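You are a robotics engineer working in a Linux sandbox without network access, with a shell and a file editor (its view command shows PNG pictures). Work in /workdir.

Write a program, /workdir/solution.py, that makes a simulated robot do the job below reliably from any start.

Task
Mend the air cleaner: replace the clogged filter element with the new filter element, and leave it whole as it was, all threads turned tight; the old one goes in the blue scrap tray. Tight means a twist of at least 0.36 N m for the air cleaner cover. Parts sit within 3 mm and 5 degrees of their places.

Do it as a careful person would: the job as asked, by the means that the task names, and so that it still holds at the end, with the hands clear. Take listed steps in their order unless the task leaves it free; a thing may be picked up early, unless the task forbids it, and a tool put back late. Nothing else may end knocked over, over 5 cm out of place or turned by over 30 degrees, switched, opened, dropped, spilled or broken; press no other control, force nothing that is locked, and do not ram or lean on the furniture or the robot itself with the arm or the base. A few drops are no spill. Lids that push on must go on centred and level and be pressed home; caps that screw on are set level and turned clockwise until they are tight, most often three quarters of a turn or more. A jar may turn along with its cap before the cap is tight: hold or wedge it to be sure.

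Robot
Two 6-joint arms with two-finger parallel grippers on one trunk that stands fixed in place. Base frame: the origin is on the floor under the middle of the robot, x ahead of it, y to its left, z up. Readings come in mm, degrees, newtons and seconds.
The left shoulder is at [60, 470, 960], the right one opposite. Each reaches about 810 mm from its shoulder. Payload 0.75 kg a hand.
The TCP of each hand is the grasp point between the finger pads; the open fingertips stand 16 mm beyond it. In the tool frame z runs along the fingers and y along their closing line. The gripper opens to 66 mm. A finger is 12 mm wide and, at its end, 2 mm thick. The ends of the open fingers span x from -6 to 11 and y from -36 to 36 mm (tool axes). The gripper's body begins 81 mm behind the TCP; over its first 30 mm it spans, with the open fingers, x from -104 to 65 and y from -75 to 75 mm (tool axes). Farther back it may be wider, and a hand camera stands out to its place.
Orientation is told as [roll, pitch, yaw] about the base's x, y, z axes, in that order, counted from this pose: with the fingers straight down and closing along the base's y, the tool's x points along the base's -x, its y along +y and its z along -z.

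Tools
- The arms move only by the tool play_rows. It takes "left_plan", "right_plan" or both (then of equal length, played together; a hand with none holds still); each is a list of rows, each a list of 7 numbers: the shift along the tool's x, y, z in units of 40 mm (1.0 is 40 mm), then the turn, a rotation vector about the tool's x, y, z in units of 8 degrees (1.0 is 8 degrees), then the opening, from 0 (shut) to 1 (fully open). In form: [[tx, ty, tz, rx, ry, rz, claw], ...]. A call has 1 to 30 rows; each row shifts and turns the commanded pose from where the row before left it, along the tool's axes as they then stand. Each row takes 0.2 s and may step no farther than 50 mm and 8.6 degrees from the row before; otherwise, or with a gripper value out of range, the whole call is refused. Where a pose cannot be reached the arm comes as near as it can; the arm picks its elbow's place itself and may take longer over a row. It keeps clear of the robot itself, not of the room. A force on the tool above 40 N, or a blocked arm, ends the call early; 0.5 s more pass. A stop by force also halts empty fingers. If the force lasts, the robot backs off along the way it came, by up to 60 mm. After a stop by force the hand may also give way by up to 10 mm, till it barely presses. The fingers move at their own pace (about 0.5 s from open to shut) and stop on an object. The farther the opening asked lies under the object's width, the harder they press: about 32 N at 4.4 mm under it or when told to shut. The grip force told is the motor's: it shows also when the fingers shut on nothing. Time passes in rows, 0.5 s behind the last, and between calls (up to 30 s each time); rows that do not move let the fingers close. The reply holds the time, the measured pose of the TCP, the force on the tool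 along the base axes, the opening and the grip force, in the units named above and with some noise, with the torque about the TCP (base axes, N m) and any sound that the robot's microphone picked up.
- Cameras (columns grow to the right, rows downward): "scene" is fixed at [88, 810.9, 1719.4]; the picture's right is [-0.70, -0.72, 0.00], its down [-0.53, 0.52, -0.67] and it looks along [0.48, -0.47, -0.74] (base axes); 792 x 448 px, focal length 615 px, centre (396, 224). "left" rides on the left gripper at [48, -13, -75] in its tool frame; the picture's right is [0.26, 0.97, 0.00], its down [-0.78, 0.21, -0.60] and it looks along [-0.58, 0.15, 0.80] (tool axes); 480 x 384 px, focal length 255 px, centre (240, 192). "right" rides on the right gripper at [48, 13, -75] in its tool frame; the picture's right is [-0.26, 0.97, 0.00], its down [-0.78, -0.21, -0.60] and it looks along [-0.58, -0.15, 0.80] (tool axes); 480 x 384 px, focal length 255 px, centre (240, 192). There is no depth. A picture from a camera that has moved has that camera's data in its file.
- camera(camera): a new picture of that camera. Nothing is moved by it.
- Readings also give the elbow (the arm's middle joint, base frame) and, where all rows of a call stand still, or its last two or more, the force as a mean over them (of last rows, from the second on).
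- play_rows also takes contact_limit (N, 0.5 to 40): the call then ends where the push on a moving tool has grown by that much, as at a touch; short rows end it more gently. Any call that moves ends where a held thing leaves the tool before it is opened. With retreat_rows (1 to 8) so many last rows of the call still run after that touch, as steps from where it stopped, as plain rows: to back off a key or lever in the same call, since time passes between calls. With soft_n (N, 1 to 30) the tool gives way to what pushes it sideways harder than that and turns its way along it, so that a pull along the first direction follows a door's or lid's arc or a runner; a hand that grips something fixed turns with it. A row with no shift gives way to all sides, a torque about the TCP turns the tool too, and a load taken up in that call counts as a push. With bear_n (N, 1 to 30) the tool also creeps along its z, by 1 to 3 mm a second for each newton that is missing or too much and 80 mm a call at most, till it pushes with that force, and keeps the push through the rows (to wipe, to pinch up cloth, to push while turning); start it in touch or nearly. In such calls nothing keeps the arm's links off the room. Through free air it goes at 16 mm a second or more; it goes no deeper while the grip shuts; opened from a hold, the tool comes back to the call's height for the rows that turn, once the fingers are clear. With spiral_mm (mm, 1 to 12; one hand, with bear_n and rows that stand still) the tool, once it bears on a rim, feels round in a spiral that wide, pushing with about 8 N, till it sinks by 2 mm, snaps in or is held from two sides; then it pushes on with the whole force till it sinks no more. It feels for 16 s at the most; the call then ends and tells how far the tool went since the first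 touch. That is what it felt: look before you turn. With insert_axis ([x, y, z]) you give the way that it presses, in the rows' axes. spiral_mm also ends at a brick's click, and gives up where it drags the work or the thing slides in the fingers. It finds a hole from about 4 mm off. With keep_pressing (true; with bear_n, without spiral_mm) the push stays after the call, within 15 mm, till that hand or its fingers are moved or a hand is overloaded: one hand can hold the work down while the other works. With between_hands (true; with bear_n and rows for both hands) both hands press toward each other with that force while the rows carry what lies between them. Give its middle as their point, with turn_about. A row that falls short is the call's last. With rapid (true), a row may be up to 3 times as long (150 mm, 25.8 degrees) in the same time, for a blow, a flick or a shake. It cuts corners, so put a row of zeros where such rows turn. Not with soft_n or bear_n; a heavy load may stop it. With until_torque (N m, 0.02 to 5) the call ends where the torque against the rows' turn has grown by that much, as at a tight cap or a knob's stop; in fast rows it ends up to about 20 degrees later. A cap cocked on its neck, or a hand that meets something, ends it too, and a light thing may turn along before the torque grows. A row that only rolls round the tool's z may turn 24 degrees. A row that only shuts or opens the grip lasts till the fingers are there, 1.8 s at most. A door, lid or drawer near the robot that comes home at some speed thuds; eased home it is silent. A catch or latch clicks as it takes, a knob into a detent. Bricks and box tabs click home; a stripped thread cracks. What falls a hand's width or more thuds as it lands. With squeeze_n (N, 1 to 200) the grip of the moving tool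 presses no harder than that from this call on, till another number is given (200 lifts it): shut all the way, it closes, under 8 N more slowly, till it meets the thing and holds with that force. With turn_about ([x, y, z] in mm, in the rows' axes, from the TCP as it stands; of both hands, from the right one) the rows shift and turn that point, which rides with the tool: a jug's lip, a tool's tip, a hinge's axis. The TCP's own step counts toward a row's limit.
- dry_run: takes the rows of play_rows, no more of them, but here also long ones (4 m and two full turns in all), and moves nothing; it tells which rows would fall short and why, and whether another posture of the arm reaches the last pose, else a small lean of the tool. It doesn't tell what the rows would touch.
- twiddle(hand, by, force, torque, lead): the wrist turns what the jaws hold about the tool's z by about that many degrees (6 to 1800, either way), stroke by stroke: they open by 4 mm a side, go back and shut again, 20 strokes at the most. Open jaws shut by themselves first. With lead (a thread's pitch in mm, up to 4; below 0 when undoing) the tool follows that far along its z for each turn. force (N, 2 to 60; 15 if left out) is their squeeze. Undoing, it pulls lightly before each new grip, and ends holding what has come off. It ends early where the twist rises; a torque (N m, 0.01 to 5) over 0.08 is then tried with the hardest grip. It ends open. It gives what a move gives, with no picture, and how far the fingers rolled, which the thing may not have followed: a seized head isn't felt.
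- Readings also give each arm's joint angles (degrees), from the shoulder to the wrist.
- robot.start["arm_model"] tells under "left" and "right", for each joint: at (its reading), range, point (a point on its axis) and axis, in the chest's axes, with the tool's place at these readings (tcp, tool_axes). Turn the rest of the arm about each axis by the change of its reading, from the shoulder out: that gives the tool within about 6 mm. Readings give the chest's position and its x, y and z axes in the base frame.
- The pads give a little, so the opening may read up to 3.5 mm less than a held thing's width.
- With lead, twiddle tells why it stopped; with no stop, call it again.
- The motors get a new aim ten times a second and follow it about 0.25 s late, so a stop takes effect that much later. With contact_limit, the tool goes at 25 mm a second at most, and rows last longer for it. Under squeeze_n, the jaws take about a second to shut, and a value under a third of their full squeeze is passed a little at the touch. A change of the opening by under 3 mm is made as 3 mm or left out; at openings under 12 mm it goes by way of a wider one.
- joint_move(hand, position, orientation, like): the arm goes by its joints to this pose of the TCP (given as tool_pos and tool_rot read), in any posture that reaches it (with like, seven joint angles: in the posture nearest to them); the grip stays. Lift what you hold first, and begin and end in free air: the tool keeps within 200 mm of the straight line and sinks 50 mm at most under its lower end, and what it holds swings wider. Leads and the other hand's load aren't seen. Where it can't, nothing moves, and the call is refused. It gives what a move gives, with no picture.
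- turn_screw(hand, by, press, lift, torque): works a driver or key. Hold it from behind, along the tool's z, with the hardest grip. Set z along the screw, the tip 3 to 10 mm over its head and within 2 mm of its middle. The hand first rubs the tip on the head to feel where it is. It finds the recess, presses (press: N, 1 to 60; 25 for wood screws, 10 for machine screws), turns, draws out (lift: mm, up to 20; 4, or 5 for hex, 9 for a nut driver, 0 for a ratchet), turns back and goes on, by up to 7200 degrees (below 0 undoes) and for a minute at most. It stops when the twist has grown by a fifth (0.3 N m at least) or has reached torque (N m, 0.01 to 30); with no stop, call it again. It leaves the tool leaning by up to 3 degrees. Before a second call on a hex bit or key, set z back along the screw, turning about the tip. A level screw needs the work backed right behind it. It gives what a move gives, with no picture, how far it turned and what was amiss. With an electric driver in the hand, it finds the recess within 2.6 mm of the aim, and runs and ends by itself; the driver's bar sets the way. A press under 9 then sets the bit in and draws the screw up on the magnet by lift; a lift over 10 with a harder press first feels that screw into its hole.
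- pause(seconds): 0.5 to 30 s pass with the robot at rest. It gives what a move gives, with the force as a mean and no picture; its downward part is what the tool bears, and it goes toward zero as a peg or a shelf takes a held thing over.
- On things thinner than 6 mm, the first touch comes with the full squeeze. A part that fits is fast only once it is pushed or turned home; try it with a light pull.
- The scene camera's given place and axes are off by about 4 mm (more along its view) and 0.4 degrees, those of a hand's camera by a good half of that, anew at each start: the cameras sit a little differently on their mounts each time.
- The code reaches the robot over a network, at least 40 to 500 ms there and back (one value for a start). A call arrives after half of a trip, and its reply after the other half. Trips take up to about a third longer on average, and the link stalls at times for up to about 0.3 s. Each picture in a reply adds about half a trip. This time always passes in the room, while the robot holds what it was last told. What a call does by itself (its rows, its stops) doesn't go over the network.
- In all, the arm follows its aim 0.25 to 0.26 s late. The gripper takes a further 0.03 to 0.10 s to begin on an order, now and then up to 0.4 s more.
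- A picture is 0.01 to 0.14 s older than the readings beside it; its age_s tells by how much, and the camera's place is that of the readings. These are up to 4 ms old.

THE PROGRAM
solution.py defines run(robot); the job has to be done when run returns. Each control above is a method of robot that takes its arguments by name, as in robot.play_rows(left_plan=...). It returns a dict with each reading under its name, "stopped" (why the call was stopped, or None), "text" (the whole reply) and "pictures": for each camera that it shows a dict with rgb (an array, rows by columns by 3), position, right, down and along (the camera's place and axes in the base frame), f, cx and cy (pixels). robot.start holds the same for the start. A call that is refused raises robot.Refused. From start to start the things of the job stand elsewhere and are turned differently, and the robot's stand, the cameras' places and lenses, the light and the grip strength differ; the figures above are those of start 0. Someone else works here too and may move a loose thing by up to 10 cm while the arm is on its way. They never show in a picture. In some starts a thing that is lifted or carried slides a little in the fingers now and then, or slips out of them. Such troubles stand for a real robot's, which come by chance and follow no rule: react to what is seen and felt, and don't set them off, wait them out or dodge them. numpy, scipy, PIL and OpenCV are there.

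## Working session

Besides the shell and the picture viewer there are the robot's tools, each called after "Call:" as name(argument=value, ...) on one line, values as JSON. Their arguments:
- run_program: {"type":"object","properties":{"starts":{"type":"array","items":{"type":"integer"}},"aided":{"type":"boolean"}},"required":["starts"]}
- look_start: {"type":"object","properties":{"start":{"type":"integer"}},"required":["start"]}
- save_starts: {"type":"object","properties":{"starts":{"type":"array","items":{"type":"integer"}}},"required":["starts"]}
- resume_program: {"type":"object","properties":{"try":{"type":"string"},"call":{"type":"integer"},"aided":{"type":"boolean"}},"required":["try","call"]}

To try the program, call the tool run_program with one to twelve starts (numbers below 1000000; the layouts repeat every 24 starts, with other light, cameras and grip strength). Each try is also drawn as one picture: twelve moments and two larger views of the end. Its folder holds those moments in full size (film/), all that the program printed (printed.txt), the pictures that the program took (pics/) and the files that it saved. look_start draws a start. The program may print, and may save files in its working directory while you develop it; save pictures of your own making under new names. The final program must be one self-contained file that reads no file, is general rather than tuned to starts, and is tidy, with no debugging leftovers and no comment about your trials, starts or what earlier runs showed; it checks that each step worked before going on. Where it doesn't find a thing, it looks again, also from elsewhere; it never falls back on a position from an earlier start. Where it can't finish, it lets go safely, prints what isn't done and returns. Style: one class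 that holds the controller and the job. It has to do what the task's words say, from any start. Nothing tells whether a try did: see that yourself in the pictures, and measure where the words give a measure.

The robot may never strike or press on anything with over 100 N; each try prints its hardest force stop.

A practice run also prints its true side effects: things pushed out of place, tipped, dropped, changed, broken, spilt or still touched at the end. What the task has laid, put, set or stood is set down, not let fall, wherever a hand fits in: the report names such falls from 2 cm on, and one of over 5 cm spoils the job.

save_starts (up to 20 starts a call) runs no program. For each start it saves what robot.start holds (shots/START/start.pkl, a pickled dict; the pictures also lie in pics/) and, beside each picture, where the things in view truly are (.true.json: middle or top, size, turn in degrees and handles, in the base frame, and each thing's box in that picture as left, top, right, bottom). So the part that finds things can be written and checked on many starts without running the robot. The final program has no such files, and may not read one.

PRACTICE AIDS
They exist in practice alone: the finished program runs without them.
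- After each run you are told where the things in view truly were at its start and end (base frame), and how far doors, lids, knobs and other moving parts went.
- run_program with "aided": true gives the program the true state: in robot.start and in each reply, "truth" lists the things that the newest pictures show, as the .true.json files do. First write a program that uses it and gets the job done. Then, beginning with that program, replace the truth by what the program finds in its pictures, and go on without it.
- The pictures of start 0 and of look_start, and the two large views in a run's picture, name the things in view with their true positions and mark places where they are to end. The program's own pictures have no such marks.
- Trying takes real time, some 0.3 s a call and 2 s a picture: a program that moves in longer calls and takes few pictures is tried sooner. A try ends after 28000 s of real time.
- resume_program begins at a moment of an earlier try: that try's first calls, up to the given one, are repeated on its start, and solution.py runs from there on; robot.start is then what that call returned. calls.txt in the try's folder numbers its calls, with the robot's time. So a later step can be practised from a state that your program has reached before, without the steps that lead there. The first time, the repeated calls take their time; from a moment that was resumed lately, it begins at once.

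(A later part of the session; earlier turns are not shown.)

```bash
cd /workdir; cut -c1-200 runs/010_start1/out.txt | grep -v "^  .*\(slide\|settle\)" | head -230; ls runs/010_start1/pics | tail -30
```

```text
SEE 0 cover [375.8   7.6 842.3] top [373.6   8.4 908.3] tilt [-1.9  0.7] yaw 94 m 0.79 s 0.36 n 31 y 0.00 sd [4.3 2.6 4.2 0.8 1.4 1.4]
SEE 0 cover none
SEE 0 cover [373.3  26.6 836.7] top [372.2  27.3 902.7] tilt [-0.9  0.6] yaw 101 m 0.78 s 0.78 n 64 y 0.00 sd [ 1.5  1.3 24.2  1.6  3.5  2.6]
SEE 0 scrap tray [ 95.9 259.7 -91.7] top [ 96.2 260.4 -61.7] tilt [0.6 1.4] yaw 58 m 0.97 s 0.86 n 31 y 0.00 sd [0.9 0.8 4.9 1.4 1.6 1. ]
SEE 0 scrap tray none
SEE 0 scrap tray [ 67.1 286.8 -91. ] top [ 67.9 286.  -61. ] tilt [ 1.6 -1.5] yaw 60 m 1.00 s 1.00 n 36 y 0.00 sd [ 2.2  2.9 20.5  1.1  1.8  1. ]
SEE 0 new element none
SEE 0 new element [ -82.7 -191.7  -96.5] top [ -82.6 -194.   -34.5] tilt [ 0.1 -2.1] yaw -0 m 0.82 s 0.82 n 98 y 0.46 sd [ 1.2  1.3  2.3  1.   8.7 11.6]
SEE 0 new element [-101.3 -198.1  -96.1] top [-100.9 -198.4  -34.1] tilt [ 0.3 -0.2] yaw -0 m 0.81 s 0.81 n 99 y 0.76 sd [ 3.8  1.3 23.   1.2 12.7  8. ]
  1 l travel/look_at/calibrate/take_stock t10 [-81.3 514.4 271.2] err [ 2.   1.  -2.1 -1.   0.1  0.1] trim [0. 0. 0.] j7 1 F [7.0, 1.7, 4.8] Tz 0.03 w 66.1 0.0
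  2 r travel/look_at/calibrate/take_stock t13 [-25.2 -37.3 194.9] err [-1.5  0.3  6.7  0.6 -0.3 -0.2] trim [0. 0. 0.] j7 0 F [0.6, 1.3, 3.9] Tz -0.02 w 66.1 0.0
SEE 3 cover [-6.1 19.6 18.3] top [-7.6 18.  84.3] tilt [-1.2 -1.4] yaw 93 m 0.91 s 0.91 n 80 y 0.00 sd [0.5 0.4 1.  0.5 0.7 0.5]
CAL [359.8  37.6 849.7] right [-0.  -0.1  0.1  0.3  1.6  0.1 -0.  -0.  -0.   0.  -0.   0. ] rms 0.04 max 0.1
  4 r travel/look_at/calibrate/take_stock t15 [-42.4 -23.4 125.2] err [  0.    0.5 -10.4  -1.    0.3  -0. ] trim [0. 0. 0.] j7 53 F [5.0, 12.1, 0.7] Tz -0.11 w 66.1 0.0
SEE 5 cover none
SEE 5 cover none
  6 r travel/look_at/calibrate/take_stock t18 [ -1.2 -50.  126.1] err [-0.7 -1.2 -9.5 -0.9  0.5 -0.2] trim [0. 0. 0.] j7 -53 F [-0.5, -0.6, -3.0] Tz 0.0 w 66.1 0.1
SEE 7 cover [ 1.4 -0.4 -0.6] top [ 0.3 -0.  65.4] tilt [-1.   0.3] yaw -88 m 0.80 s 0.80 n 70 y 0.00 sd [0.3 0.3 0.8 0.5 0.6 0.3]
CAL [359.   37.8 850.1] right [ 0.  -0.1  0.   0.4  1.9  1.   0.3  0.2  0.3 -0.1 -0.  -0. ] rms 0.41 max 0.6
  8 r travel/look_at/calibrate/take_stock t23 [-10.3 -17.7 139.5] err [-0.5 -1.   1.   0.   0.1  0.2] trim [0. 0. 0.] j7 110 F [-6.1, -11.1, -2.9] Tz 0.04 w 66.1 0.0
SEE 9 cover [2.7 4.9 3.9] top [ 2.7  5.6 69.9] tilt [-0.   0.6] yaw -89 m 0.99 s 0.99 n 106 y 0.00 sd [0.3 0.3 0.3 0.4 0.4 0.5]
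CAL [364.   43.7 849.1] right [ 0.  -0.7 -0.2  0.6  1.2  1.4 -0.5  2.7  2.7 -0.2 -0.1 -0. ] rms 0.45 max 1.1
  11 r travel/look_at/calibrate/take_stock t31 [-10.2 -16.2 138.5] err [-0.3  0.5  0.   0.1 -0.  -0.1] trim [0. 0. 0.] j7 -110 F [-2.6, -3.2, -0.8] Tz 0.0 w 66.1 0.0
SEE 12 cover [ 0.1  0.7 -0.7] top [ 0.7 -0.3 65.3] tilt [ 0.5 -0.9] yaw -89 m 0.90 s 0.89 n 87 y 0.00 sd [0.4 0.4 0.4 0.4 0.5 0.4]
CAL [364.6  43.3 848.5] right [ 0.  -0.8 -0.2  0.5  1.2  1.1 -0.6  3.6  2.5 -0.1 -0.   0. ] rms 0.56 max 1.2
  13 r travel/look_at/calibrate/take_stock t35 [-12.9 -19.2 141.4] err [ -1.1   0.8 -11.5  -1.    0.6   0.4] trim [0. 0. 0.] j7 -0 F [1.4, 2.3, -1.2] Tz 0.05 w 66.1 0.0
SEE 14 cover [-0.3  0.1 -0.1] top [ 0.1 -0.4 65.9] tilt [ 0.3 -0.4] yaw -88 m 0.92 s 0.92 n 84 y 0.00 sd [0.3 0.3 0.6 0.3 0.5 0.4]
CAL [364.7  43.  848. ] right [-0.  -0.8 -0.2  0.4  1.2  1.  -0.5  3.7  2.4 -0.1 -0.1 -0. ] rms 0.55 max 1.3
  15 r travel/look_at/calibrate/take_stock t38 [-23.8 -37.5 154. ] err [ -0.1   2.4 -11.7  -1.1   0.7   0.1] trim [0. 0. 0.] j7 60 F [7.3, 12.6, 2.5] Tz 0.05 w 66.1 0.0
SEE 16 cover [0.2 0.  0.2] top [ 0.2  0.2 66.2] tilt [0.  0.1] yaw -88 m 0.90 s 0.90 n 81 y 0.00 sd [0.4 0.4 0.6 0.4 0.6 0.5]
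CAL [364.4  42.8 848.9] right [ 0.  -0.7 -0.2  0.4  1.2  1.  -0.5  3.8  2.3 -0.1 -0.1 -0. ] rms 0.52 max 1.2
  17 r travel/look_at/calibrate/take_stock t43 [ -75.  -585.5  252.6] err [-0.6 -2.7 -8.5  1.5  0.  -0.2] trim [0. 0. 0.] j7 -1 F [5.2, -2.5, 2.8] Tz -0.01 w 66.1 0.1
  18 l travel/look_at/calibrate/take_stock t47 [-25.6  40.1 188. ] err [ 0.2  3.9 -0.2  0.1 -0.  -0. ] trim [0. 0. 0.] j7 0 F [-5.8, 7.8, -3.2] Tz -0.01 w 66.1 0.0
SEE 19 cover [  7.6 -16.4   8.9] top [  3.8 -14.7  74.8] tilt [-3.3  1.4] yaw -92 m 0.92 s 0.92 n 81 y 0.00 sd [0.4 0.4 1.  0.4 0.7 0.5]
CAL [363.1  43.4 849.3] left [ 1.3 -0.1  0.2 -1.4  2.7 -1.1  0.2 -0.  -0.   0.  -0.  -0. ] rms 0.49 max 1.2
  20 l travel/look_at/calibrate/take_stock t50 [-42.5  20.5 127.6] err [ 1.8  0.2 -8.   0.9  0.2 -0.1] trim [0. 0. 0.] j7 -58 F [4.3, -9.6, 1.3] Tz 0.09 w 66.1 0.2
SEE 21 cover none
SEE 21 cover none
  22 l travel/look_at/calibrate/take_stock t53 [  7.8  49.9 135.1] err [-0.4  1.8 -0.6  0.2 -0.1  0.1] trim [0. 0. 0.] j7 75 F [-7.6, 5.8, -1.2] Tz 0.04 w 66.1 0.1
SEE 23 cover [ 5.8  1.2 -1.4] top [ 5.1  1.7 64.6] tilt [-0.6  0.4] yaw -88 m 0.73 s 0.73 n 64 y 0.00 sd [0.3 0.3 0.8 0.5 0.8 0.4]
CAL [361.3  44.4 850.3] left [ 0.9  0.2  0.2 -0.9  3.7 -2.  -0.6  0.7  1.4 -0.1 -0.1 -0.1] rms 0.50 max 1.2
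  24 l travel/look_at/calibrate/take_stock t56 [  0.    1.9 141.6] err [0.  1.9 0.6 0.1 0.2 0.2] trim [0. 0. 0.] j7 110 F [-8.4, 12.4, -4.0] Tz 0.05 w 66.1 0.0
SEE 25 cover [2.9 0.3 2.5] top [ 3.  -0.3 68.5] tilt [ 0.1 -0.5] yaw -89 m 1.00 s 1.00 n 102 y 0.00 sd [0.3 0.3 0.3 0.2 0.4 0.4]
CAL [365.8  41.7 849.9] left [ 1.1 -0.2 -0.2 -1.1  3.3 -2.3 -0.7  1.3  3.  -0.2  0.  -0. ] rms 0.46 max 1.2
  27 l travel/look_at/calibrate/take_stock t64 [  1.    1.2 140.2] err [ 1.   1.2 -0.8  0.3  0.1 -0.4] trim [0. 0. 0.] j7 -109 F [-7.3, 11.7, -4.4] Tz -0.03 w 66.1 0.2
SEE 28 cover [-1.5 -2.   0.5] top [-1.1 -1.4 66.4] tilt [0.4 0.5] yaw -88 m 0.95 s 0.95 n 99 y 0.00 sd [0.3 0.3 0.4 0.3 0.3 0.4]
CAL [364.7  42.3 850.2] left [ 1.1 -0.1  0.1 -1.   3.4 -1.6 -0.4  2.1  3.  -0.3 -0.1 -0.1] rms 0.57 max 1.8
  29 l travel/look_at/calibrate/take_stock t68 [  2.3  -0.1 152.5] err [ 2.3 -0.1 -3.5  0.1 -0.1  0.2] trim [0. 0. 0.] j7 -0 F [5.7, -7.7, 4.3] Tz 0.03 w 66.1 0.0
SEE 30 cover [-0.6  0.3 -0.1] top [-0.1 -0.2 65.9] tilt [ 0.5 -0.4] yaw -90 m 0.98 s 0.98 n 101 y 0.00 sd [0.3 0.3 0.4 0.3 0.5 0.5]
CAL [364.6  42.3 850.8] left [ 1.1  0.1  0.2 -1.   3.3 -1.7 -0.3  1.7  3.2 -0.3 -0.1 -0.1] rms 0.57 max 1.5
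  31 l travel/look_at/calibrate/take_stock t71 [-25.3  36.7 157.7] err [ 1.7 -1.1 -8.   1.   0.5  0.1] trim [0. 0. 0.] j7 60 F [7.6, -9.4, 1.1] Tz 0.04 w 66.1 0.0
SEE 32 cover [0.6 0.3 0.1] top [ 0.3  0.3 66.1] tilt [-0.2 -0.1] yaw -89 m 0.90 s 0.90 n 80 y 0.00 sd [0.3 0.3 0.8 0.5 0.5 0.4]
CAL [364.6  42.2 851.2] left [ 1.1  0.1  0.2 -1.   3.3 -1.9 -0.3  1.9  2.9 -0.4 -0.2 -0.1] rms 0.56 max 1.5
  33 l travel/unscrew/take_cover_off t73 [  1.9   3.  132.9] err [ 1.9  3.  -2.1  0.2  0.  -0.3] trim [0. 0. 0.] j7 35 F [-8.7, 12.5, -5.4] Tz -0.03 w 66.1 0.0
SEE 34 cover [ 0.1 -0.3 -0.1] top [ 0.   0.  65.9] tilt [-0.1  0.3] yaw -89 m 0.88 s 0.85 n 87 y 0.00 sd [0.3 0.3 0.4 0.4 0.3 0.4]
  40 l shut/grip_wing/unscrew/take_cover_of t80 [-0.6 -0.4 86.3] err [-0.6 -0.4 -3.6  0.   0.1 -0.2] trim [-1.7 -0.3  1.4] j7 35 F [-1.5, 2.7, 0.0] Tz 0.04 w 20.6 32.4
  41 l open/grip_wing/unscrew/take_cover_of t81 [-0.8  0.3 86.3] err [-0.8  0.3 -3.6  0.2  0.1 -0.2] trim [-1.7 -0.3  1.4] j7 35 F [0.4, -0.6, 0.6] Tz -0.01 w 65.5 0.0
  44 l shut/grip_wing/unscrew/take_cover_of t84 [-0.3 -0.2 91.3] err [-0.3 -0.2 -1.6  0.1  0.1 -0. ] trim [-0.4 -1.   3.9] j7 35 F [-4.1, 6.4, -0.1] Tz -0.02 w 11.2 33.4
  45 l roll/unscrew/take_cover_off t86 [-0.2  0.1 91.6] err [-0.2  0.1 -1.3  0.1  0.2 -0.6] trim [-0.4 -1.   3.9] j7 -91 F [-4.6, 6.8, 0.2] Tz -0.04 w 11.2 33.0
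  46 l open/unscrew/take_cover_off t88 [ 0.2 -0.6 91.1] err [ 0.2 -0.6 -1.8 -0.1  0.1  0. ] trim [-0.4 -1.   3.9] j7 -92 F [3.1, -4.9, 0.6] Tz -0.02 w 66.1 0.0
  47 l roll/unscrew/take_cover_off t90 [ 0.2 -0.3 91.3] err [ 0.2 -0.3 -1.6 -0.   0.2  0.6] trim [-0.4 -1.   3.9] j7 88 F [-5.4, 5.4, -2.3] Tz 0.01 w 66.1 0.1
  48 l shut/grip_wing/unscrew/take_cover_of t92 [ 0.2  0.4 91.3] err [ 0.2  0.4 -2.2  0.2  0.1  0.2] trim [-0.4 -1.   3.9] j7 88 F [-4.3, 5.9, 0.3] Tz -0.01 w 11.2 33.3
  49 l roll/unscrew/take_cover_off t94 [-1.  -0.6 91.7] err [-1.  -0.6 -1.8  0.1  0.2 -0.7] trim [-0.4 -1.   3.9] j7 -91 F [-2.7, 3.7, 0.2] Tz -0.1 w 11.2 32.8
  50 l open/unscrew/take_cover_off t95 [-1.  -0.5 91.7] err [-1.  -0.5 -1.8 -0.1  0.2 -0.4] trim [-0.4 -1.   3.9] j7 -91 F [-0.4, -0.8, -0.6] Tz 0.0 w 66.1 0.0
  51 l roll/unscrew/take_cover_off t98 [-0.6 -0.2 91.9] err [-0.6 -0.2 -1.6  0.   0.3  0.3] trim [-0.4 -1.   3.9] j7 88 F [-3.1, 5.1, -1.7] Tz 0.02 w 66.1 0.0
  52 l shut/grip_wing/unscrew/take_cover_of t99 [-0.6 -0.3 92. ] err [-0.6 -0.3 -2.1  0.   0.1  0. ] trim [-0.4 -1.   3.9] j7 88 F [-1.8, 1.6, 0.4] Tz -0.02 w 11.2 32.8
  53 l roll/unscrew/take_cover_off t102 [ 0.1 -0.1 92.3] err [ 0.1 -0.1 -1.8 -0.   0.2 -0.6] trim [-0.4 -1.   3.9] j7 -91 F [-1.9, 2.8, 1.1] Tz -0.06 w 11.2 33.3
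  54 l open/unscrew/take_cover_off t103 [ 0.1 -0.4 92.3] err [ 0.1 -0.4 -1.8 -0.1  0.1 -0.1] trim [-0.4 -1.   3.9] j7 -91 F [-0.3, -1.0, 0.7] Tz -0.01 w 66.1 0.0
  55 l roll/unscrew/take_cover_off t106 [ 0.8 -0.1 92. ] err [ 0.8 -0.1 -2.1 -0.1 -0.   0.6] trim [-0.4 -1.   3.9] j7 88 F [-2.6, 4.4, -1.3] Tz -0.01 w 66.1 0.0
  57 l shut/grip_wing/unscrew/take_cover_of t108 [ 0.   0.5 92.8] err [ 0.   0.5 -1.9  0.1  0.2 -0.4] trim [-1.  -0.9  5.8] j7 89 F [-7.6, 11.1, -4.4] Tz -0.01 w 11.2 33.3
  58 l roll/unscrew/take_cover_off t110 [-0.7 -0.6 93.5] err [-0.7 -0.6 -1.1  0.2  0.2 -1. ] trim [-1.  -0.9  5.8] j7 -91 F [2.2, -3.0, -0.4] Tz -0.07 w 11.2 33.4
  59 l comes_free/unscrew/take_cover_off t112 [-0.9 -0.4 93.7] err [-0.9 -0.4 -7.   0.3  0.2 -0.6] trim [-0.5 -0.5  5.8] j7 -91 F [-6.2, 8.4, -14.1] Tz -0.09 w 11.2 33.2
  60 l comes_free/unscrew/take_cover_off t112 [-0.8 -0.5 93.5] err [-0.8 -0.5 -1.1  0.2  0.2 -0.4] trim [ 0.2 -0.3  5.8] j7 -92 F [-0.4, -0.3, 0.3] Tz -0.09 w 11.2 33.3
  61 l open/unscrew/take_cover_off t114 [-0.4 -0.7 93.7] err [-0.4 -0.7 -1.   0.1  0.2  0.3] trim [ 0.2 -0.3  5.8] j7 -92 F [-1.1, 0.2, -1.3] Tz 0.02 w 66.1 0.1
  62 l roll/unscrew/take_cover_off t116 [ 0.3  0.4 90.4] err [ 0.3  0.4 -4.3  0.3 -0.   0.8] trim [ 0.2 -0.3  5.8] j7 87 F [2.8, -3.5, -0.9] Tz 0.04 w 66.1 0.1
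  64 l shut/grip_wing/unscrew/take_cover_of t118 [ 0.2  0.4 93.4] err [ 0.2  0.4 -1.9  0.2  0.   0.1] trim [-0.1 -0.6  9.2] j7 88 F [1.6, -2.7, 0.7] Tz -0.02 w 11.2 33.1
  65 l roll/unscrew/take_cover_off t121 [-1.  -0.6 93.7] err [-1.  -0.6 -1.6  0.1  0.2 -0.8] trim [-0.1 -0.6  9.2] j7 -91 F [0.4, -1.3, -0.3] Tz -0.08 w 11.2 32.6
  66 l comes_free/unscrew/take_cover_off t122 [-1.1 -0.6 93.8] err [-1.1 -0.6 -7.4  0.2  0.3 -0.4] trim [ 0.7 -0.2  9.2] j7 -91 F [-2.6, 1.9, -6.7] Tz -0.06 w 11.2 32.8
  67 l comes_free/unscrew/take_cover_off t123 [-1.2 -0.5 93.9] err [ -1.2  -0.5 -11.4   0.5   0.5  -0.3] trim [1.5 0.2 9.2] j7 -91 F [-9.9, 10.9, -15.5] Tz -0.04 w 11.2 33.1
  68 l comes_free/unscrew/take_cover_off t124 [-0.8 -0.8 93.8] err [-0.8 -0.8 -1.5  0.1  0.2 -0.1] trim [2.4 0.5 9.2] j7 -92 F [6.4, -11.4, 3.8] Tz -0.05 w 11.2 32.9
  69 l open/unscrew/take_cover_off t125 [ 2.2 -0.8 93.9] err [ 2.2 -0.8 -1.4 -0.5 -0.3  1. ] trim [2.4 0.5 9.2] j7 -92 F [8.0, -11.4, 1.7] Tz -0.01 w 66.1 0.1
  70 l roll/unscrew/take_cover_off t128 [ 2.9  0.1 92.6] err [ 2.9  0.1 -2.7 -0.5 -0.4  1.3] trim [2.4 0.5 9.2] j7 87 F [8.7, -12.0, 1.2] Tz 0.0 w 66.1 0.1
  74 l shut/grip_wing/unscrew/take_cover_of t132 [-0.3  0.  97.6] err [-0.3  0.   1.7 -0.  -0.   0. ] trim [-1.  -2.6 13.3] j7 88 F [-1.5, 1.7, -0.3] Tz 0.03 w 11.2 32.9
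  75 l roll/unscrew/take_cover_off t134 [-0.6 -0.4 97.8] err [-0.6 -0.4  2.  -0.  -0.2 -1. ] trim [-1.  -2.6 13.3] j7 -91 F [-0.1, 1.0, -0.1] Tz -0.06 w 11.2 33.1
  76 l comes_free/unscrew/take_cover_off t135 [-0.8 -0.2 98. ] err [-0.8 -0.2 -3.9  0.1 -0.2 -0.2] trim [-0.5 -2.3 13.3] j7 -92 F [-7.3, 10.6, -12.7] Tz -0.05 w 11.2 32.5
  77 l comes_free/unscrew/take_cover_off t136 [-0.8 -0.2 98.1] err [-0.8 -0.2 -7.8  0.4  0.2 -0.1] trim [ 0.1 -2.2 13.3] j7 -92 F [-8.1, 13.1, -18.4] Tz -0.11 w 11.2 33.2
  78 l comes_free/unscrew/take_cover_off t137 [-0.3 -0.6 97.9] err [-0.3 -0.6  2.   0.3  0.2 -0. ] trim [ 0.7 -2.1 13.3] j7 -92 F [5.1, -8.4, 4.1] Tz -0.13 w 11.2 33.4
  79 l open/unscrew/take_cover_off t138 [ 1.3 -3.  98.2] err [ 1.3 -3.   2.3 -0.5 -0.2  0.5] trim [ 0.7 -2.1 13.3] j7 -92 F [1.2, -2.2, -2.6] Tz -0.02 w 66.1 0.1
  80 l roll/unscrew/take_cover_off t141 [ 0.7 -1.9 96.8] err [ 0.7 -1.9  0.9 -0.3 -0.1  0.9] trim [ 0.7 -2.1 13.3] j7 88 F [3.0, -4.4, -1.7] Tz -0.04 w 66.1 0.1
  83 l shut/grip_wing/unscrew/take_cover_of t144 [ 0.4  0.4 96.3] err [ 0.4  0.4 -0.2 -0.1  0.2  0.2] trim [-0.3  0.6 13.3] j7 88 F [4.8, -7.6, 0.1] Tz -0.01 w 11.2 33.1
  84 l roll/unscrew/take_cover_off t147 [-1.2 -0.4 96.9] err [-1.2 -0.4  0.4 -0.1  0.  -1.1] trim [-0.3  0.6 13.3] j7 -91 F [-0.9, 0.0, -3.1] Tz -0.07 w 11.2 33.0
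  85 l comes_free/unscrew/take_cover_off t148 [-1.4 -0.3 97.1] err [-1.4 -0.3 -5.4  0.3  0.4 -0.4] trim [ 0.5  0.9 13.3] j7 -91 F [-7.8, 9.6, -14.2] Tz -0.14 w 11.2 33.2
  86 l comes_free/unscrew/take_cover_off t149 [-0.9 -0.6 96.9] err [-0.9 -0.6  0.4  0.1  0.2  0.2] trim [ 1.5  1.1 13.3] j7 -92 F [8.2, -13.1, 1.7] Tz -0.07 w 11.2 33.0
  87 l open/unscrew/take_cover_off t150 [ 1.9  0.8 97.1] err [ 1.9  0.8  0.6 -0.   0.   0.9] trim [ 1.5  1.1 13.3] j7 -92 F [8.0, -11.6, -0.3] Tz 0.01 w 66.1 0.1
  88 l roll/unscrew/take_cover_off t152 [ 2.9  1.5 97.9] err [ 2.9  1.5  1.5 -0.  -0.2  1.1] trim [ 1.5  1.1 13.3] j7 88 F [-2.8, 3.7, -4.2] Tz 0.01 w 66.1 0.3
  91 l shut/grip_wing/unscrew/take_cover_of t155 [ 0.1  0.4 98.6] err [ 0.1  0.4  1.5  0.  -0.1  0.1] trim [-2.3 -0.2 13.3] j7 88 F [5.5, -7.5, -0.5] Tz 0.01 w 11.2 33.3
  92 l roll/unscrew/take_cover_off t158 [-1.3 -0.6 99.1] err [-1.3 -0.6  2.1 -0.2 -0.1 -1.1] trim [-2.3 -0.2 13.3] j7 -91 F [3.4, -3.7, 0.2] Tz -0.07 w 11.2 33.3
  93 l comes_free/unscrew/take_cover_off t159 [-1.5 -0.4 99.3] err [-1.5 -0.4 -3.8 -0.   0.  -0.7] trim [-1.4  0.2 13.3] j7 -91 F [-7.0, 9.7, -13.6] Tz -0.08 w 11.2 32.6
  94 l comes_free/unscrew/take_cover_off t160 [-1.5 -0.5 99.4] err [-1.5 -0.5 -7.6  0.6  0.5 -0.2] trim [-0.3  0.5 13.3] j7 -92 F [-7.9, 11.0, -16.6] Tz -0.09 w 11.2 32.7
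  95 l comes_free/unscrew/take_cover_off t161 [-1.1 -0.7 99.2] err [-1.1 -0.7  2.1 -0.  -0.   0. ] trim [ 0.8  0.8 13.3] j7 -92 F [7.8, -12.5, 3.5] Tz -0.06 w 11.2 33.1
  96 l open/unscrew/take_cover_off t162 [ 1.6  1.4 97.8] err [ 1.6  1.4  0.8 -0.2 -0.1  0.8] trim [ 0.8  0.8 13.3] j7 -92 F [0.9, -3.0, -3.3] Tz 0.05 w 66.1 0.0
  97 l roll/unscrew/take_cover_off t165 [ 1.7  1.3 98.3] err [ 1.7  1.3  1.2 -0.3 -0.1  1.4] trim [ 0.8  0.8 13.3] j7 87 F [5.3, -7.1, -1.8] Tz 0.01 w 66.1 0.0
  100 l shut/grip_wing/unscrew/take_cover_of t168 [  0.5   0.6 101.2] err [ 0.5  0.6  3.6 -0.2 -0.1 -0.1] trim [-1.3 -1.5 13.3] j7 89 F [3.4, -5.5, 0.1] Tz -0.02 w 11.2 33.3
  101 l roll/unscrew/take_cover_off t170 [ -1.2  -0.1 101.8] err [-1.2 -0.1  4.2 -0.2 -0.1 -0.7] trim [-1.3 -1.5 13.3] j7 -91 F [-2.3, 2.5, -0.1] Tz 0.01 w 11.2 33.2
  102 l comes_free/unscrew/take_cover_off t171 [ -1.   -0.5 107.3] err [-1.  -0.5  3.7 -0.2 -0.1 -0.1] trim [-0.5 -1.4 13.3] j7 -92 F [-4.6, 6.2, -5.2] Tz 0.0 w 11.2 33.1
< truncated lines 106-133 >
...0.] j7 1 F [0.4, -0.6, -4.8] Tz -0.02 w 66.1 0.1
SEE 133 scrap tray [  80.4  273.  -109.1] top [ 81.1 272.1 -79.1] tilt [ 1.4 -1.8] yaw 61 m 1.00 s 0.89 n 32 y 0.00 sd [0.4 0.8 1.6 1.4 1.  0.7]
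PLAN clogged element left cost 19.1 lean 0 flip 0 from [ 0.  0. -1.] to [  80.4  273.  -109. ]
  134 l travel/approach/pick/scrap_old_eleme t212 [  0.    0.9 128.9] err [ 0.   0.9 -1.1  0.3 -0.1 -0.1] trim [0. 0. 0.] j7 126 F [-8.5, 13.5, -4.6] Tz 0.01 w 66.1 0.0
SEE 135 clogged element [ 0.3  0.2 -2.5] top [-0.3  0.  59.5] tilt [-0.5 -0.1] yaw 0 m 0.89 s 0.89 n 98 y 0.20 sd [ 0.4  0.2  0.5  0.3  9.1 11.9]
SEE 142 clogged element [-0.1  0.5 -2.1] top [-0.4  0.4 59.9] tilt [-0.2 -0.1] yaw 0 m 0.87 s 0.87 n 96 y 0.25 sd [ 0.4  0.2  0.3  0.2  9.2 11.9]
  150 l shut/pick/scrap_old_element t227 [ 0.3  0.3 44.3] err [ 0.7 -0.   0.4 -0.2 -0.2 -0. ] trim [-2.6  0.5 -2.7] j7 125 F [0.0, 0.5, 4.9] Tz 0.0 w 57.4 12.7
  151 l lift/pick/scrap_old_element t228 [-2.2  1.9 49.7] err [-1.9  1.5 -6.3  0.7  0.4 -0. ] trim [-3.   0.5 -2.7] j7 125 F [-7.2, 9.6, -2.9] Tz 0.02 w 57.4 12.7
  152 l lift/pick/scrap_old_element t229 [-2.6  2.4 57.3] err [ -2.2   2.  -10.7   1.1   0.7   0.3] trim [-1.7 -0.6  1.7] j7 125 F [1.0, -0.9, -4.0] Tz -0.01 w 57.4 12.4
  153 l lift/pick/scrap_old_element t230 [-2.2  0.1 70.6] err [-1.8 -0.2 -9.3  0.9  0.9  0.1] trim [-0.2 -2.   9.2] j7 125 F [1.8, -2.0, -5.2] Tz 0.02 w 57.4 12.3
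  154 l lift/pick/scrap_old_element t232 [-0.4 -0.9 89.6] err [-0.  -1.2 -2.3  0.4  0.3  0.1] trim [ 1.  -1.8 15.7] j7 125 F [0.1, -1.5, -5.0] Tz 0.0 w 57.4 12.6
  155 l lift/pick/scrap_old_element t232 [ -0.2  -0.1 101.6] err [ 0.2 -0.5 -2.3  0.4  0.3  0. ] trim [ 1.1 -0.9 17.3] j7 125 F [0.5, -1.9, -5.8] Tz 0.04 w 57.4 12.5
  156 l lift/pick/scrap_old_element t234 [  0.6  -0.  117.6] err [ 1.  -0.4  1.7 -0.4 -0.  -0. ] trim [ 0.9 -0.6 19. ] j7 126 F [-0.2, -0.6, -5.0] Tz 0.02 w 57.4 12.3
  157 l lift/pick/scrap_old_element t235 [  0.9   0.6 133.8] err [ 1.3  0.2  5.9 -0.5 -0.1  0. ] trim [ 0.2 -0.4 19. ] j7 126 F [-2.6, 3.2, -5.9] Tz 0.0 w 57.4 12.6
  158 l travel/carry/scrap_old_element t240 [ 78.5 273.5  -1.6] err [-1.9  0.5 -0.6 -0.1  0.5 -0.2] trim [0. 0. 0.] j7 74 F [-6.7, 3.9, 1.1] Tz 0.01 w 57.4 12.2
SEE 159 scrap tray none
SEE 159 scrap tray none
SEE 160 clogged element [ 78.2 274.4 -48.6] top [ 78.5 271.8  13.3] tilt [ 0.3 -2.4] yaw -96 m 0.97 s 0.77 n 85 y 0.25 sd [ 0.2  0.1  0.2  0.2  9.5 11.5]
HOLD [-1.1 -0.1 47. ] change [1.  0.  1.  0.1 2.5 0. ]
  163 l lower/lower/set_down/scrap_old_eleme t243 [ 81.  273.6 -19.5] err [ 0.6 -0.5  0.5 -0.5 -0.3 -0.1] trim [-2.6  2.6 -2.2] j7 77 F [0.8, -1.0, 3.1] Tz -0.05 w 57.4 12.9
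  164 l lower/lower/set_down/scrap_old_eleme t244 [ 81.  275.4 -28. ] err [ 0.6  1.3  0.   0.1 -0.1  0.4] trim [-3.1  2.9 -2.2] j7 76 F [2.0, -1.2, 3.2] Tz 0.03 w 57.4 12.4
  165 l lower/lower/set_down/scrap_old_eleme t245 [ 80.9 275.  -35.7] err [ 0.5  0.9  0.4 -0.1 -0.1  0.1] trim [-3.5  2.  -2.2] j7 77 F [1.3, -0.3, 3.6] Tz -0.07 w 57.4 12.7
  166 l lower/lower/set_down/scrap_old_eleme t246 [ 81.2 274.9 -43.3] err [ 0.9  0.7  0.7 -0.  -0.1  0.1] trim [-3.9  1.4 -2.2] j7 77 F [1.4, -0.3, 3.7] Tz -0.02 w 57.4 12.4
SEE 167 clogged element [ 81.2 273.5 -90.4] top [ 81.1 273.8 -28.4] tilt [-0.1  0.2] yaw -95 m 0.94 s 0.76 n 84 y 0.24 sd [ 0.2  0.1  0.2  0.2  9.5 11.6]
HOLD [-1.1 -0.  47. ] change [-0.2 -0.1  0.   0.  -0.2  0. ]
  168 l lower/lower/set_down/scrap_old_eleme t247 [ 78.9 274.  -48.6] err [-1.5 -0.2 -0.6 -0.1  0.4  0.2] trim [-4.5  0.8 -2.2] j7 77 F [-2.4, 1.5, 0.7] Tz 0.05 w 57.4 12.2
  169 l lower/lower/set_down/scrap_old_eleme t248 [ 80.  274.  -52.5] err [-0.5 -0.2 -1.6 -0.1  0.3 -0. ] trim [-3.5  1.  -2.2] j7 77 F [0.0, 0.5, 2.3] Tz 0.04 w 57.4 12.8
  170 l lower/lower/set_down/scrap_old_eleme t249 [ 80.9 273.7 -55.1] err [ 0.5 -0.5 -1.1  0.1  0.1  0. ] trim [-3.2  1.1 -2.2] j7 76 F [1.0, 0.7, 2.1] Tz 0.05 w 57.4 12.6
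  171 l lower/lower/set_down/scrap_old_eleme t250 [ 81.  273.7 -58. ] err [ 0.6 -0.4 -1.   0.1 -0.   0. ] trim [-3.5  1.4 -2.2] j7 76 F [1.9, 0.5, 3.0] Tz 0.03 w 57.4 12.4
  172 l lower/lower/set_down/scrap_old_eleme t251 [ 80.2 273.9 -60.1] err [-0.2 -0.2 -0.1  0.1 -0.   0. ] trim [-3.9  1.7 -2.2] j7 76 F [1.4, -1.4, 2.1] Tz 0.05 w 57.4 12.2
  173 l lower/lower/set_down/scrap_old_eleme t252 [ 80.2 274.2 -62. ] err [-0.2 -0.   1.   0.2  0.   0. ] trim [-3.7  1.9 -2.2] j7 76 F [-3.6, 0.8, 6.6] Tz 0.01 w 57.4 12.8
  174 l lower/lower/set_down/scrap_old_eleme t253 [ 81.9 273.  -63.1] err [ 1.5 -1.1  2.9 -0.3 -0.6 -0. ] trim [-3.6  1.9 -2.2] j7 77 F [0.4, -0.2, 9.8] Tz -0.04 w 57.4 12.5
TOUCH -1.1
  175 l set_down/scrap_old_element t254 [ 81.8 273.  -63. ] err [ 1.4 -1.1 -0.  -0.3 -0.6 -0. ] trim [-4.6  2.6 -2.2] j7 77 F [3.5, -2.0, 5.9] Tz 0.0 w 57.4 12.0
  176 l open/let_go/set_down/scrap_old_eleme t255 [ 79.5 274.2 -63.7] err [-0.9  0.  -0.7  0.   0.2 -0.2] trim [-4.6  2.6 -2.2] j7 77 F [-0.7, 0.7, 3.5] Tz 0.0 w 66.1 0.1
SEE 181 clogged element [  76.2  272.7 -109.2] top [ 76.1 272.9 -47.2] tilt [-0.1  0.1] yaw -95 m 0.95 s 0.95 n 105 y 0.23 sd [ 0.4  0.2  0.3  0.3  9.4 11.7]
PLAN new element right cost 10.8 lean 15 flip 0 from [ -74.  -207.4 -111.2] to [ 0.  0. -1.]
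  182 l travel/approach/pick/fit_new_element t265 [-71.7 498.4 249.9] err [ 2.9  0.6 -8.8 -1.3  0.7 -0.4] trim [0. 0. 0.] j7 1 F [0.9, 0.4, -4.6] Tz -0.01 w 66.1 0.1
  183 r travel/approach/pick/fit_new_element t269 [ -73.3 -230.4   14.5] err [-1.6 -1.2 -2.3  0.3  0.2 -0.2] trim [0. 0. 0.] j7 -64 F [-5.2, -4.6, 2.2] Tz 0.09 w 66.1 0.2
SEE 184 new element [ -81.1 -220.6 -112.3] top [ -81.3 -219.7  -50.3] tilt [-0.3  0.8] yaw -0 m 0.93 s 0.83 n 95 y 0.52 sd [ 0.3  0.2  0.5  1.2 11.8  9.1]
SEE 189 new element [ -81.3 -218.5 -113.3] top [ -81.6 -218.5  -51.3] tilt [-0.3  0. ] yaw -0 m 0.97 s 0.97 n 111 y 0.55 sd [ 0.2  0.1  0.3  1.  11.7  9.4]
  198 r shut/pick/fit_new_element t283 [ -80.9 -218.2  -66.8] err [ 0.7  0.3  0.5  0.1 -0.2 -0. ] trim [ 0.7 -2.5 -0.6] j7 -70 F [-1.4, -2.3, 2.6] Tz -0.06 w 56.7 12.0
  199 r lift/pick/fit_new_element t284 [ -82.5 -220.2  -66.7] err [-0.9 -1.7 -6.6 -0.6  0.2  0. ] trim [ 0.2 -2.8 -0.6] j7 -69 F [1.4, 1.4, -5.0] Tz -0.07 w 56.7 12.4
  200 r lift/pick/fit_new_element t285 [ -84.5 -220.9  -57.7] err [-2.9 -2.4 -4.6 -1.2  0.8 -0.1] trim [ 0.9 -1.6  4. ] j7 -67 F [-0.3, 0.8, -7.5] Tz -0.03 w 56.7 12.9
  201 r lift/pick/fit_new_element t286 [ -83.2 -218.7  -47.1] err [-1.6 -0.2 -1.2 -0.3  0.4  0.2] trim [2.9 0.1 7.3] j7 -67 F [0.4, 0.5, -7.1] Tz -0.05 w 56.7 12.1
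  202 r lift/pick/fit_new_element t287 [ -81.5 -217.7  -40.4] err [ 0.1  0.8 -1.7  0.  -0.1  0.4] trim [4.1 0.2 7.3] j7 -67 F [1.7, 1.2, -7.1] Tz -0.08 w 56.7 12.6
  203 r lift/pick/fit_new_element t288 [ -81.5 -218.7  -33.7] err [ 0.1 -0.2 -2.1  0.2  0.2 -0. ] trim [ 4.  -0.3  7.3] j7 -66 F [0.9, 0.7, -6.5] Tz -0.07 w 56.7 12.6
  204 r lift/pick/fit_new_element t289 [ -82.5 -219.5  -24.7] err [-0.9 -1.  -0.3  0.2  0.2 -0. ] trim [ 3.9 -0.2  8.7] j7 -65 F [-0.3, -0.4, -7.4] Tz -0.08 w 56.7 12.8
  205 r lift/pick/fit_new_element t290 [ -81.1 -219.6  -17.9] err [ 0.5 -1.1 -0.6 -0.2 -0.  -0.1] trim [4.5 0.5 8.7] j7 -64 F [-0.6, 0.2, -6.9] Tz -0.1 w 56.7 12.6
  206 r travel/carry/fit_new_element t294 [ -1.   -1.9 140.6] err [-1.  -1.9 -0.4  0.1  0.1  0. ] trim [0. 0. 0.] j7 -1 F [-9.9, -15.1, -5.9] Tz 0.03 w 56.7 12.9
SEE 207 new element [-0.7 -1.9 94.2] top [ -0.9  -2.4 156.2] tilt [-0.2 -0.5] yaw 60 m 0.94 s 0.75 n 85 y 0.73 sd [ 0.1  0.1  0.2  1.  11.6  9.5]
HOLD [ 0.3  0.3 46.5] change [-0.  -0.3  0.5 -0.  -0.5  0. ]
  211 r lower/lower/set_down/fit_new_element t298 [  0.8   1.6 115.2] err [ 0.9  1.2 -4.9 -0.4  0.1 -0. ] trim [-1.1  1.2 -1.4] j7 -1 F [5.4, 7.7, 2.8] Tz -0.03 w 56.7 12.5
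  212 r lower/lower/set_down/fit_new_element t299 [  0.4   1.3 104.6] err [ 0.5  0.9 -6.  -0.7  0.4 -0. ] trim [-1.7  0.4  2. ] j7 -1 F [7.0, 11.7, 2.5] Tz 0.0 w 56.7 12.3
  213 r lower/lower/set_down/fit_new_element t300 [-0.9  1.5 90.3] err [ -0.7   1.1 -10.9  -0.7   0.6  -0.1] trim [-2.1 -0.2  6.2] j7 -1 F [10.6, 18.5, 1.4] Tz -0.01 w 56.7 12.5
  214 r lower/lower/set_down/fit_new_element t300 [-0.9  0.3 89.2] err [-0.8 -0.1 -2.5 -0.4  0.3 -0. ] trim [-1.6 -1.  13.8] j7 -1 F [10.3, 17.6, 2.0] Tz 0.0 w 56.7 12.9
  215 r lower/lower/set_down/fit_new_element t302 [-0.5  0.1 82.5] err [-0.4 -0.3  0.2 -0.3  0.  -0.1] trim [-1.  -0.9 15.6] j7 -1 F [10.6, 17.1, 0.5] Tz -0.03 w 56.7 12.9
  216 r lower/lower/set_down/fit_new_element t302 [-1.4 -0.3 73. ] err [-1.3 -0.7  0.1  0.2  0.  -0.1] trim [-0.7 -0.7 15.6] j7 -1 F [8.7, 17.4, 0.1] Tz 0.0 w 56.7 12.1
  217 r lower/lower/set_down/fit_new_element t304 [-0.9  0.9 68.5] err [-0.8  0.5  5.   0.7 -0.3 -0.1] trim [ 0.2 -0.2 15.6] j7 -1 F [7.9, 12.9, 0.2] Tz -0.02 w 56.7 12.0
SEE 218 new element [-0.6  1.  22.2] top [-0.9  0.3 84.2] tilt [-0.3 -0.7] yaw 60 m 0.92 s 0.73 n 83 y 0.73 sd [ 0.1  0.1  0.2  1.  11.6  9.5]
HOLD [ 0.3  0.3 46.4] change [ 0.   0.  -0.1  0.   0.  -0. ]
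  219 r lower/lower/set_down/fit_new_element t305 [-0.1 -0.6 65.6] err [-0.1 -1.   6.3  0.4 -0.3 -0. ] trim [ 0.8 -0.6 12. ] j7 -1 F [-3.9, -6.7, -2.4] Tz -0.02 w 56.7 12.6
  222 r lower/lower/set_down/fit_new_element t308 [-0.3  0.3 59.4] err [-0.2 -0.1  3.   0.2  0.   0. ] trim [1.  0.8 3.2] j7 -1 F [-7.4, -11.2, -1.5] Tz 0.02 w 56.7 12.4
  223 r lower/lower/set_down/fit_new_element t308 [ 0.6  0.4 55.1] err [ 0.7 -0.   1.7 -0.2  0.1  0.1] trim [1.2 0.9 3.2] j7 -1 F [-8.1, -14.3, -2.2] Tz -0.01 w 56.7 12.3
  224 r lower/lower/set_down/fit_new_element t310 [ 1.   1.5 53.8] err [ 1.1  1.1  3.5  0.  -0.   0.1] trim [0.7 0.9 3.2] j7 -1 F [-4.7, -7.0, -0.1] Tz 0.04 w 56.7 12.4
  225 r lower/lower/set_down/fit_new_element t310 [ 1.4  2.4 51.9] err [ 1.5  2.   4.5  0.4 -0.2  0.1] trim [-0.1  0.1  3.2] j7 -1 F [1.0, 2.8, 2.3] Tz 0.02 w 56.7 12.4
  226 r lower/lower/set_down/fit_new_element t312 [ 0.1  0.5 44.6] err [ 0.2  0.   0.3  0.  -0.   0.1] trim [-1.1 -1.2  3.2] j7 -1 F [5.7, 7.7, 3.9] Tz -0.01 w 56.7 12.6
  227 r lower/lower/set_down/fit_new_element t313 [ 0.4  1.3 44.2] err [ 0.5  0.8  2.9  0.3 -0.2  0.1] trim [-1.2 -1.2  3.2] j7 -1 F [6.2, 10.3, 7.2] Tz 0.04 w 56.7 12.3
TOUCH -1.1
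  228 r set_down/fit_new_element t313 [-0.6 -0.7 45. ] err [-0.5 -1.2  0.6 -0.2  0.1  0.1] trim [-1.5 -1.8  3.2] j7 -1 F [-6.2, -9.9, -1.8] Tz 0.01 w 56.7 12.3
  229 r open/let_go/set_down/fit_new_element t314 [-0.4 -0.3 45. ] err [-0.3 -0.7  0.6 -0.2 -0.   0. ] trim [-1.5 -1.8  3.2] j7 -1 F [2.1, 4.6, 1.9] Tz 0.0 w 66.1 0.2
SEE 234 new element [ 0.6 -0.2 -2.3] top [ 0.2 -0.1 59.7] tilt [-0.4  0. ] yaw 60 m 0.95 s 0.95 n 109 y 0.68 sd [ 0.2  0.2  0.3  1.1 11.5  9.6]
  235 r travel/approach/pick/put_cover_on t325 [ -78.9 -581.   250.6] err [-4.3  1.2 -8.2  1.5  0.6  0.1] trim [0. 0. 0.] j7 -1 F [-4.2, 1.4, -5.1] Tz 0.02 w 66.1 0.2
  236 l travel/approach/pick/put_cover_on t328 [-88.2 198.3  62.6] err [ 2.3  1.3  2.3 -0.7 -0.3 -0.2] trim [0. 0. 0.] j7 2 F [0.5, 0.4, 3.9] Tz -0.03 w 66.1 0.1
SEE 237 cover [ -90.6  197.1 -115.7] top [-90.6 196.9 -49.7] tilt [-0.1 -0.2] yaw -47 m 0.94 s 0.94 n 97 y 0.00 sd [0.4 0.4 0.6 0.4 0.4 0.4]
SEE 242 cover [ -90.6  197.  -115.7] top [-91.  197.1 -49.7] tilt [-0.4  0. ] yaw -48 m 0.95 s 0.95 n 100 y 0.00 sd [0.3 0.3 0.4 0.3 0.3 0.4]
  249 l shut/pick/put_cover_on t341 [-91.4 198.1 -25.7] err [-0.4  1.1 -0.1  0.2  0.1 -0.1] trim [-4.7  1.6 -1.6] j7 0 F [1.2, -1.1, 5.6] Tz 0.0 w 11.2 32.5
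  250 l lift/pick/put_cover_on t342 [-93.6 200.4 -25.4] err [-2.6  3.3 -6.9  0.9  0.8  0. ] trim [-4.5  0.8 -1.6] j7 0 F [2.2, -2.0, -6.0] Tz 0.02 w 11.2 32.5
  251 l lift/pick/put_cover_on t343 [-94.8 200.3 -15.8] err [-3.8  3.3 -4.5  0.7  0.9 -0. ] trim [-2.6 -1.5  3.2] j7 1 F [-0.1, -0.6, -8.5] Tz -0.03 w 11.2 33.1
  252 l lift/pick/put_cover_on t344 [-92.1 197.9  -5.2] err [-1.   0.8 -1.   0.2  0.3  0.1] trim [-0.  -3.8  6.3] j7 0 F [0.1, -0.3, -6.0] Tz 0.07 w 11.2 33.1
  253 l lift/pick/put_cover_on t344 [-91.5 197.6   1.5] err [-0.5  0.6 -1.4  0.3  0.4  0. ] trim [ 0.7 -4.4  6.3] j7 0 F [0.6, 0.3, -7.3] Tz 0.01 w 11.2 32.7
  254 l lift/pick/put_cover_on t345 [-91.  197.    8.8] err [ 0.  -0.  -1.2 -0.  -0.  -0.1] trim [ 1.1 -4.8  6.3] j7 0 F [0.0, 0.5, -6.3] Tz 0.05 w 11.2 33.2
  255 l lift/pick/put_cover_on t346 [-90.8 197.1  15.2] err [ 0.2  0.  -2.  -0.  -0.  -0.1] trim [ 1.1 -4.7  6.3] j7 1 F [0.0, 0.0, -7.4] Tz 0.06 w 11.2 32.8
  256 l lift/pick/put_cover_on t347 [-90.3 196.6  22.3] err [ 0.7 -0.5 -2.   0.1 -0.  -0.1] trim [ 1.  -4.8  6.3] j7 0 F [0.7, -1.0, -7.6] Tz 0.04 w 11.2 32.4
  257 l travel/carry/put_cover_on t351 [  2.2   2.5 184.9] err [ 2.2  2.5 -1.1  0.2  0.3 -0.3] trim [0. 0. 0.] j7 -89 F [-9.5, 14.9, -7.5] Tz -0.06 w 11.2 32.6
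SEE 258 cover [ 3.7  4.9 95.8] top [  2.9   3.1 161.8] tilt [-0.7 -1.5] yaw 35 m 0.93 s 0.48 n 50 y 0.00 sd [0.4 0.3 0.5 0.3 0.3 0.7]
HOLD [-0.4  0.3 89.1] change [-2.7  0.5 -0.9 -0.5 -1.5  0.4]
  263 l lower/lower/put_cover_on t356 [  0.    0.5 169. ] err [ 0.5  0.5  0.3  0.  -0.   0.2] trim [-1.4  1.8 13.6] j7 -90 F [12.8, -17.9, 5.0] Tz -0.03 w 11.2 33.0
  264 l lower/lower/put_cover_on t358 [ -0.1   0.5 159.6] err [0.4 0.5 0.3 0.  0.  0.2] trim [-1.7  1.5 13.6] j7 -90 F [12.1, -18.1, 5.2] Tz -0.02 w 11.2 32.9
  265 l lower/lower/put_cover_on t358 [  0.1   0.3 150.5] err [0.5 0.3 0.6 0.  0.  0.4] trim [-2.   1.1 13.6] j7 -90 F [12.2, -16.3, 3.6] Tz -0.01 w 11.2 32.3
  266 l lower/lower/put_cover_on t360 [ -0.1   1.2 141.1] err [ 0.4  1.2  0.7 -0.1 -0.   0.1] trim [-2.4  0.9 13.6] j7 -90 F [12.0, -16.3, 3.6] Tz 0.04 w 11.2 33.6
  267 l lower/lower/put_cover_on t361 [  0.    0.8 131.5] err [ 0.5  0.8  0.6 -0.1 -0.   0.1] trim [-2.6  0.1 13.6] j7 -90 F [11.2, -16.0, 2.2] Tz 0.01 w 11.2 32.5
  268 l lower/lower/put_cover_on t362 [ -0.1   0.8 121.7] err [ 0.4  0.8  0.2 -0.1 -0.   0.2] trim [-3.  -0.5 13.6] j7 -90 F [11.0, -15.8, 2.1] Tz -0.03 w 11.2 32.8
  269 l lower/lower/put_cover_on t363 [ -0.6   0.1 114.1] err [-0.1  0.1  2.  -0.3 -0.1  0.1] trim [-3.2 -1.  13.6] j7 -90 F [8.2, -11.7, 0.2] Tz 0.02 w 11.2 33.0
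SEE 270 cover [ 0.4 -0.2 24.8] top [-0.1 -0.  90.8] tilt [-0.4  0.1] yaw 36 m 0.87 s 0.45 n 47 y 0.00 sd [0.4 0.3 0.5 0.3 0.3 0.7]
HOLD [-0.2  0.2 89.3] change [-0.3 -0.1  0.1  0.1 -0.3 -0.4]
  271 l lower/lower/put_cover_on t364 [ -0.6  -0.1 113.1] err [-0.2 -0.2  4.8 -0.2 -0.4  0.1] trim [-3.2 -1.1 13.6] j7 -90 F [7.7, -9.9, 1.4] Tz -0.02 w 11.2 33.0
  274 l lower/lower/put_cover_on t366 [ -1.7  -1.  110.9] err [-1.3 -1.1  5.6 -0.7  0.1 -0.1] trim [-2.1 -0.8  7.4] j7 -89 F [2.2, -2.3, 0.6] Tz 0.02 w 11.2 32.8
171_left.json
171_left.png
190_left.json
190_left.png
191_left.json
191_left.png
198_left.json
198_left.png
213_left.json
213_left.png
217_right.json
217_right.png
222_right.json
222_right.png
241_right.json
241_right.png
253_right.json
253_right.png
270_right.json
270_right.png
273_left.json
273_left.png
279_left.json
279_left.png
296_left.json
296_left.png
308_left.json
308_left.png
324_left.json
324_left.png
```

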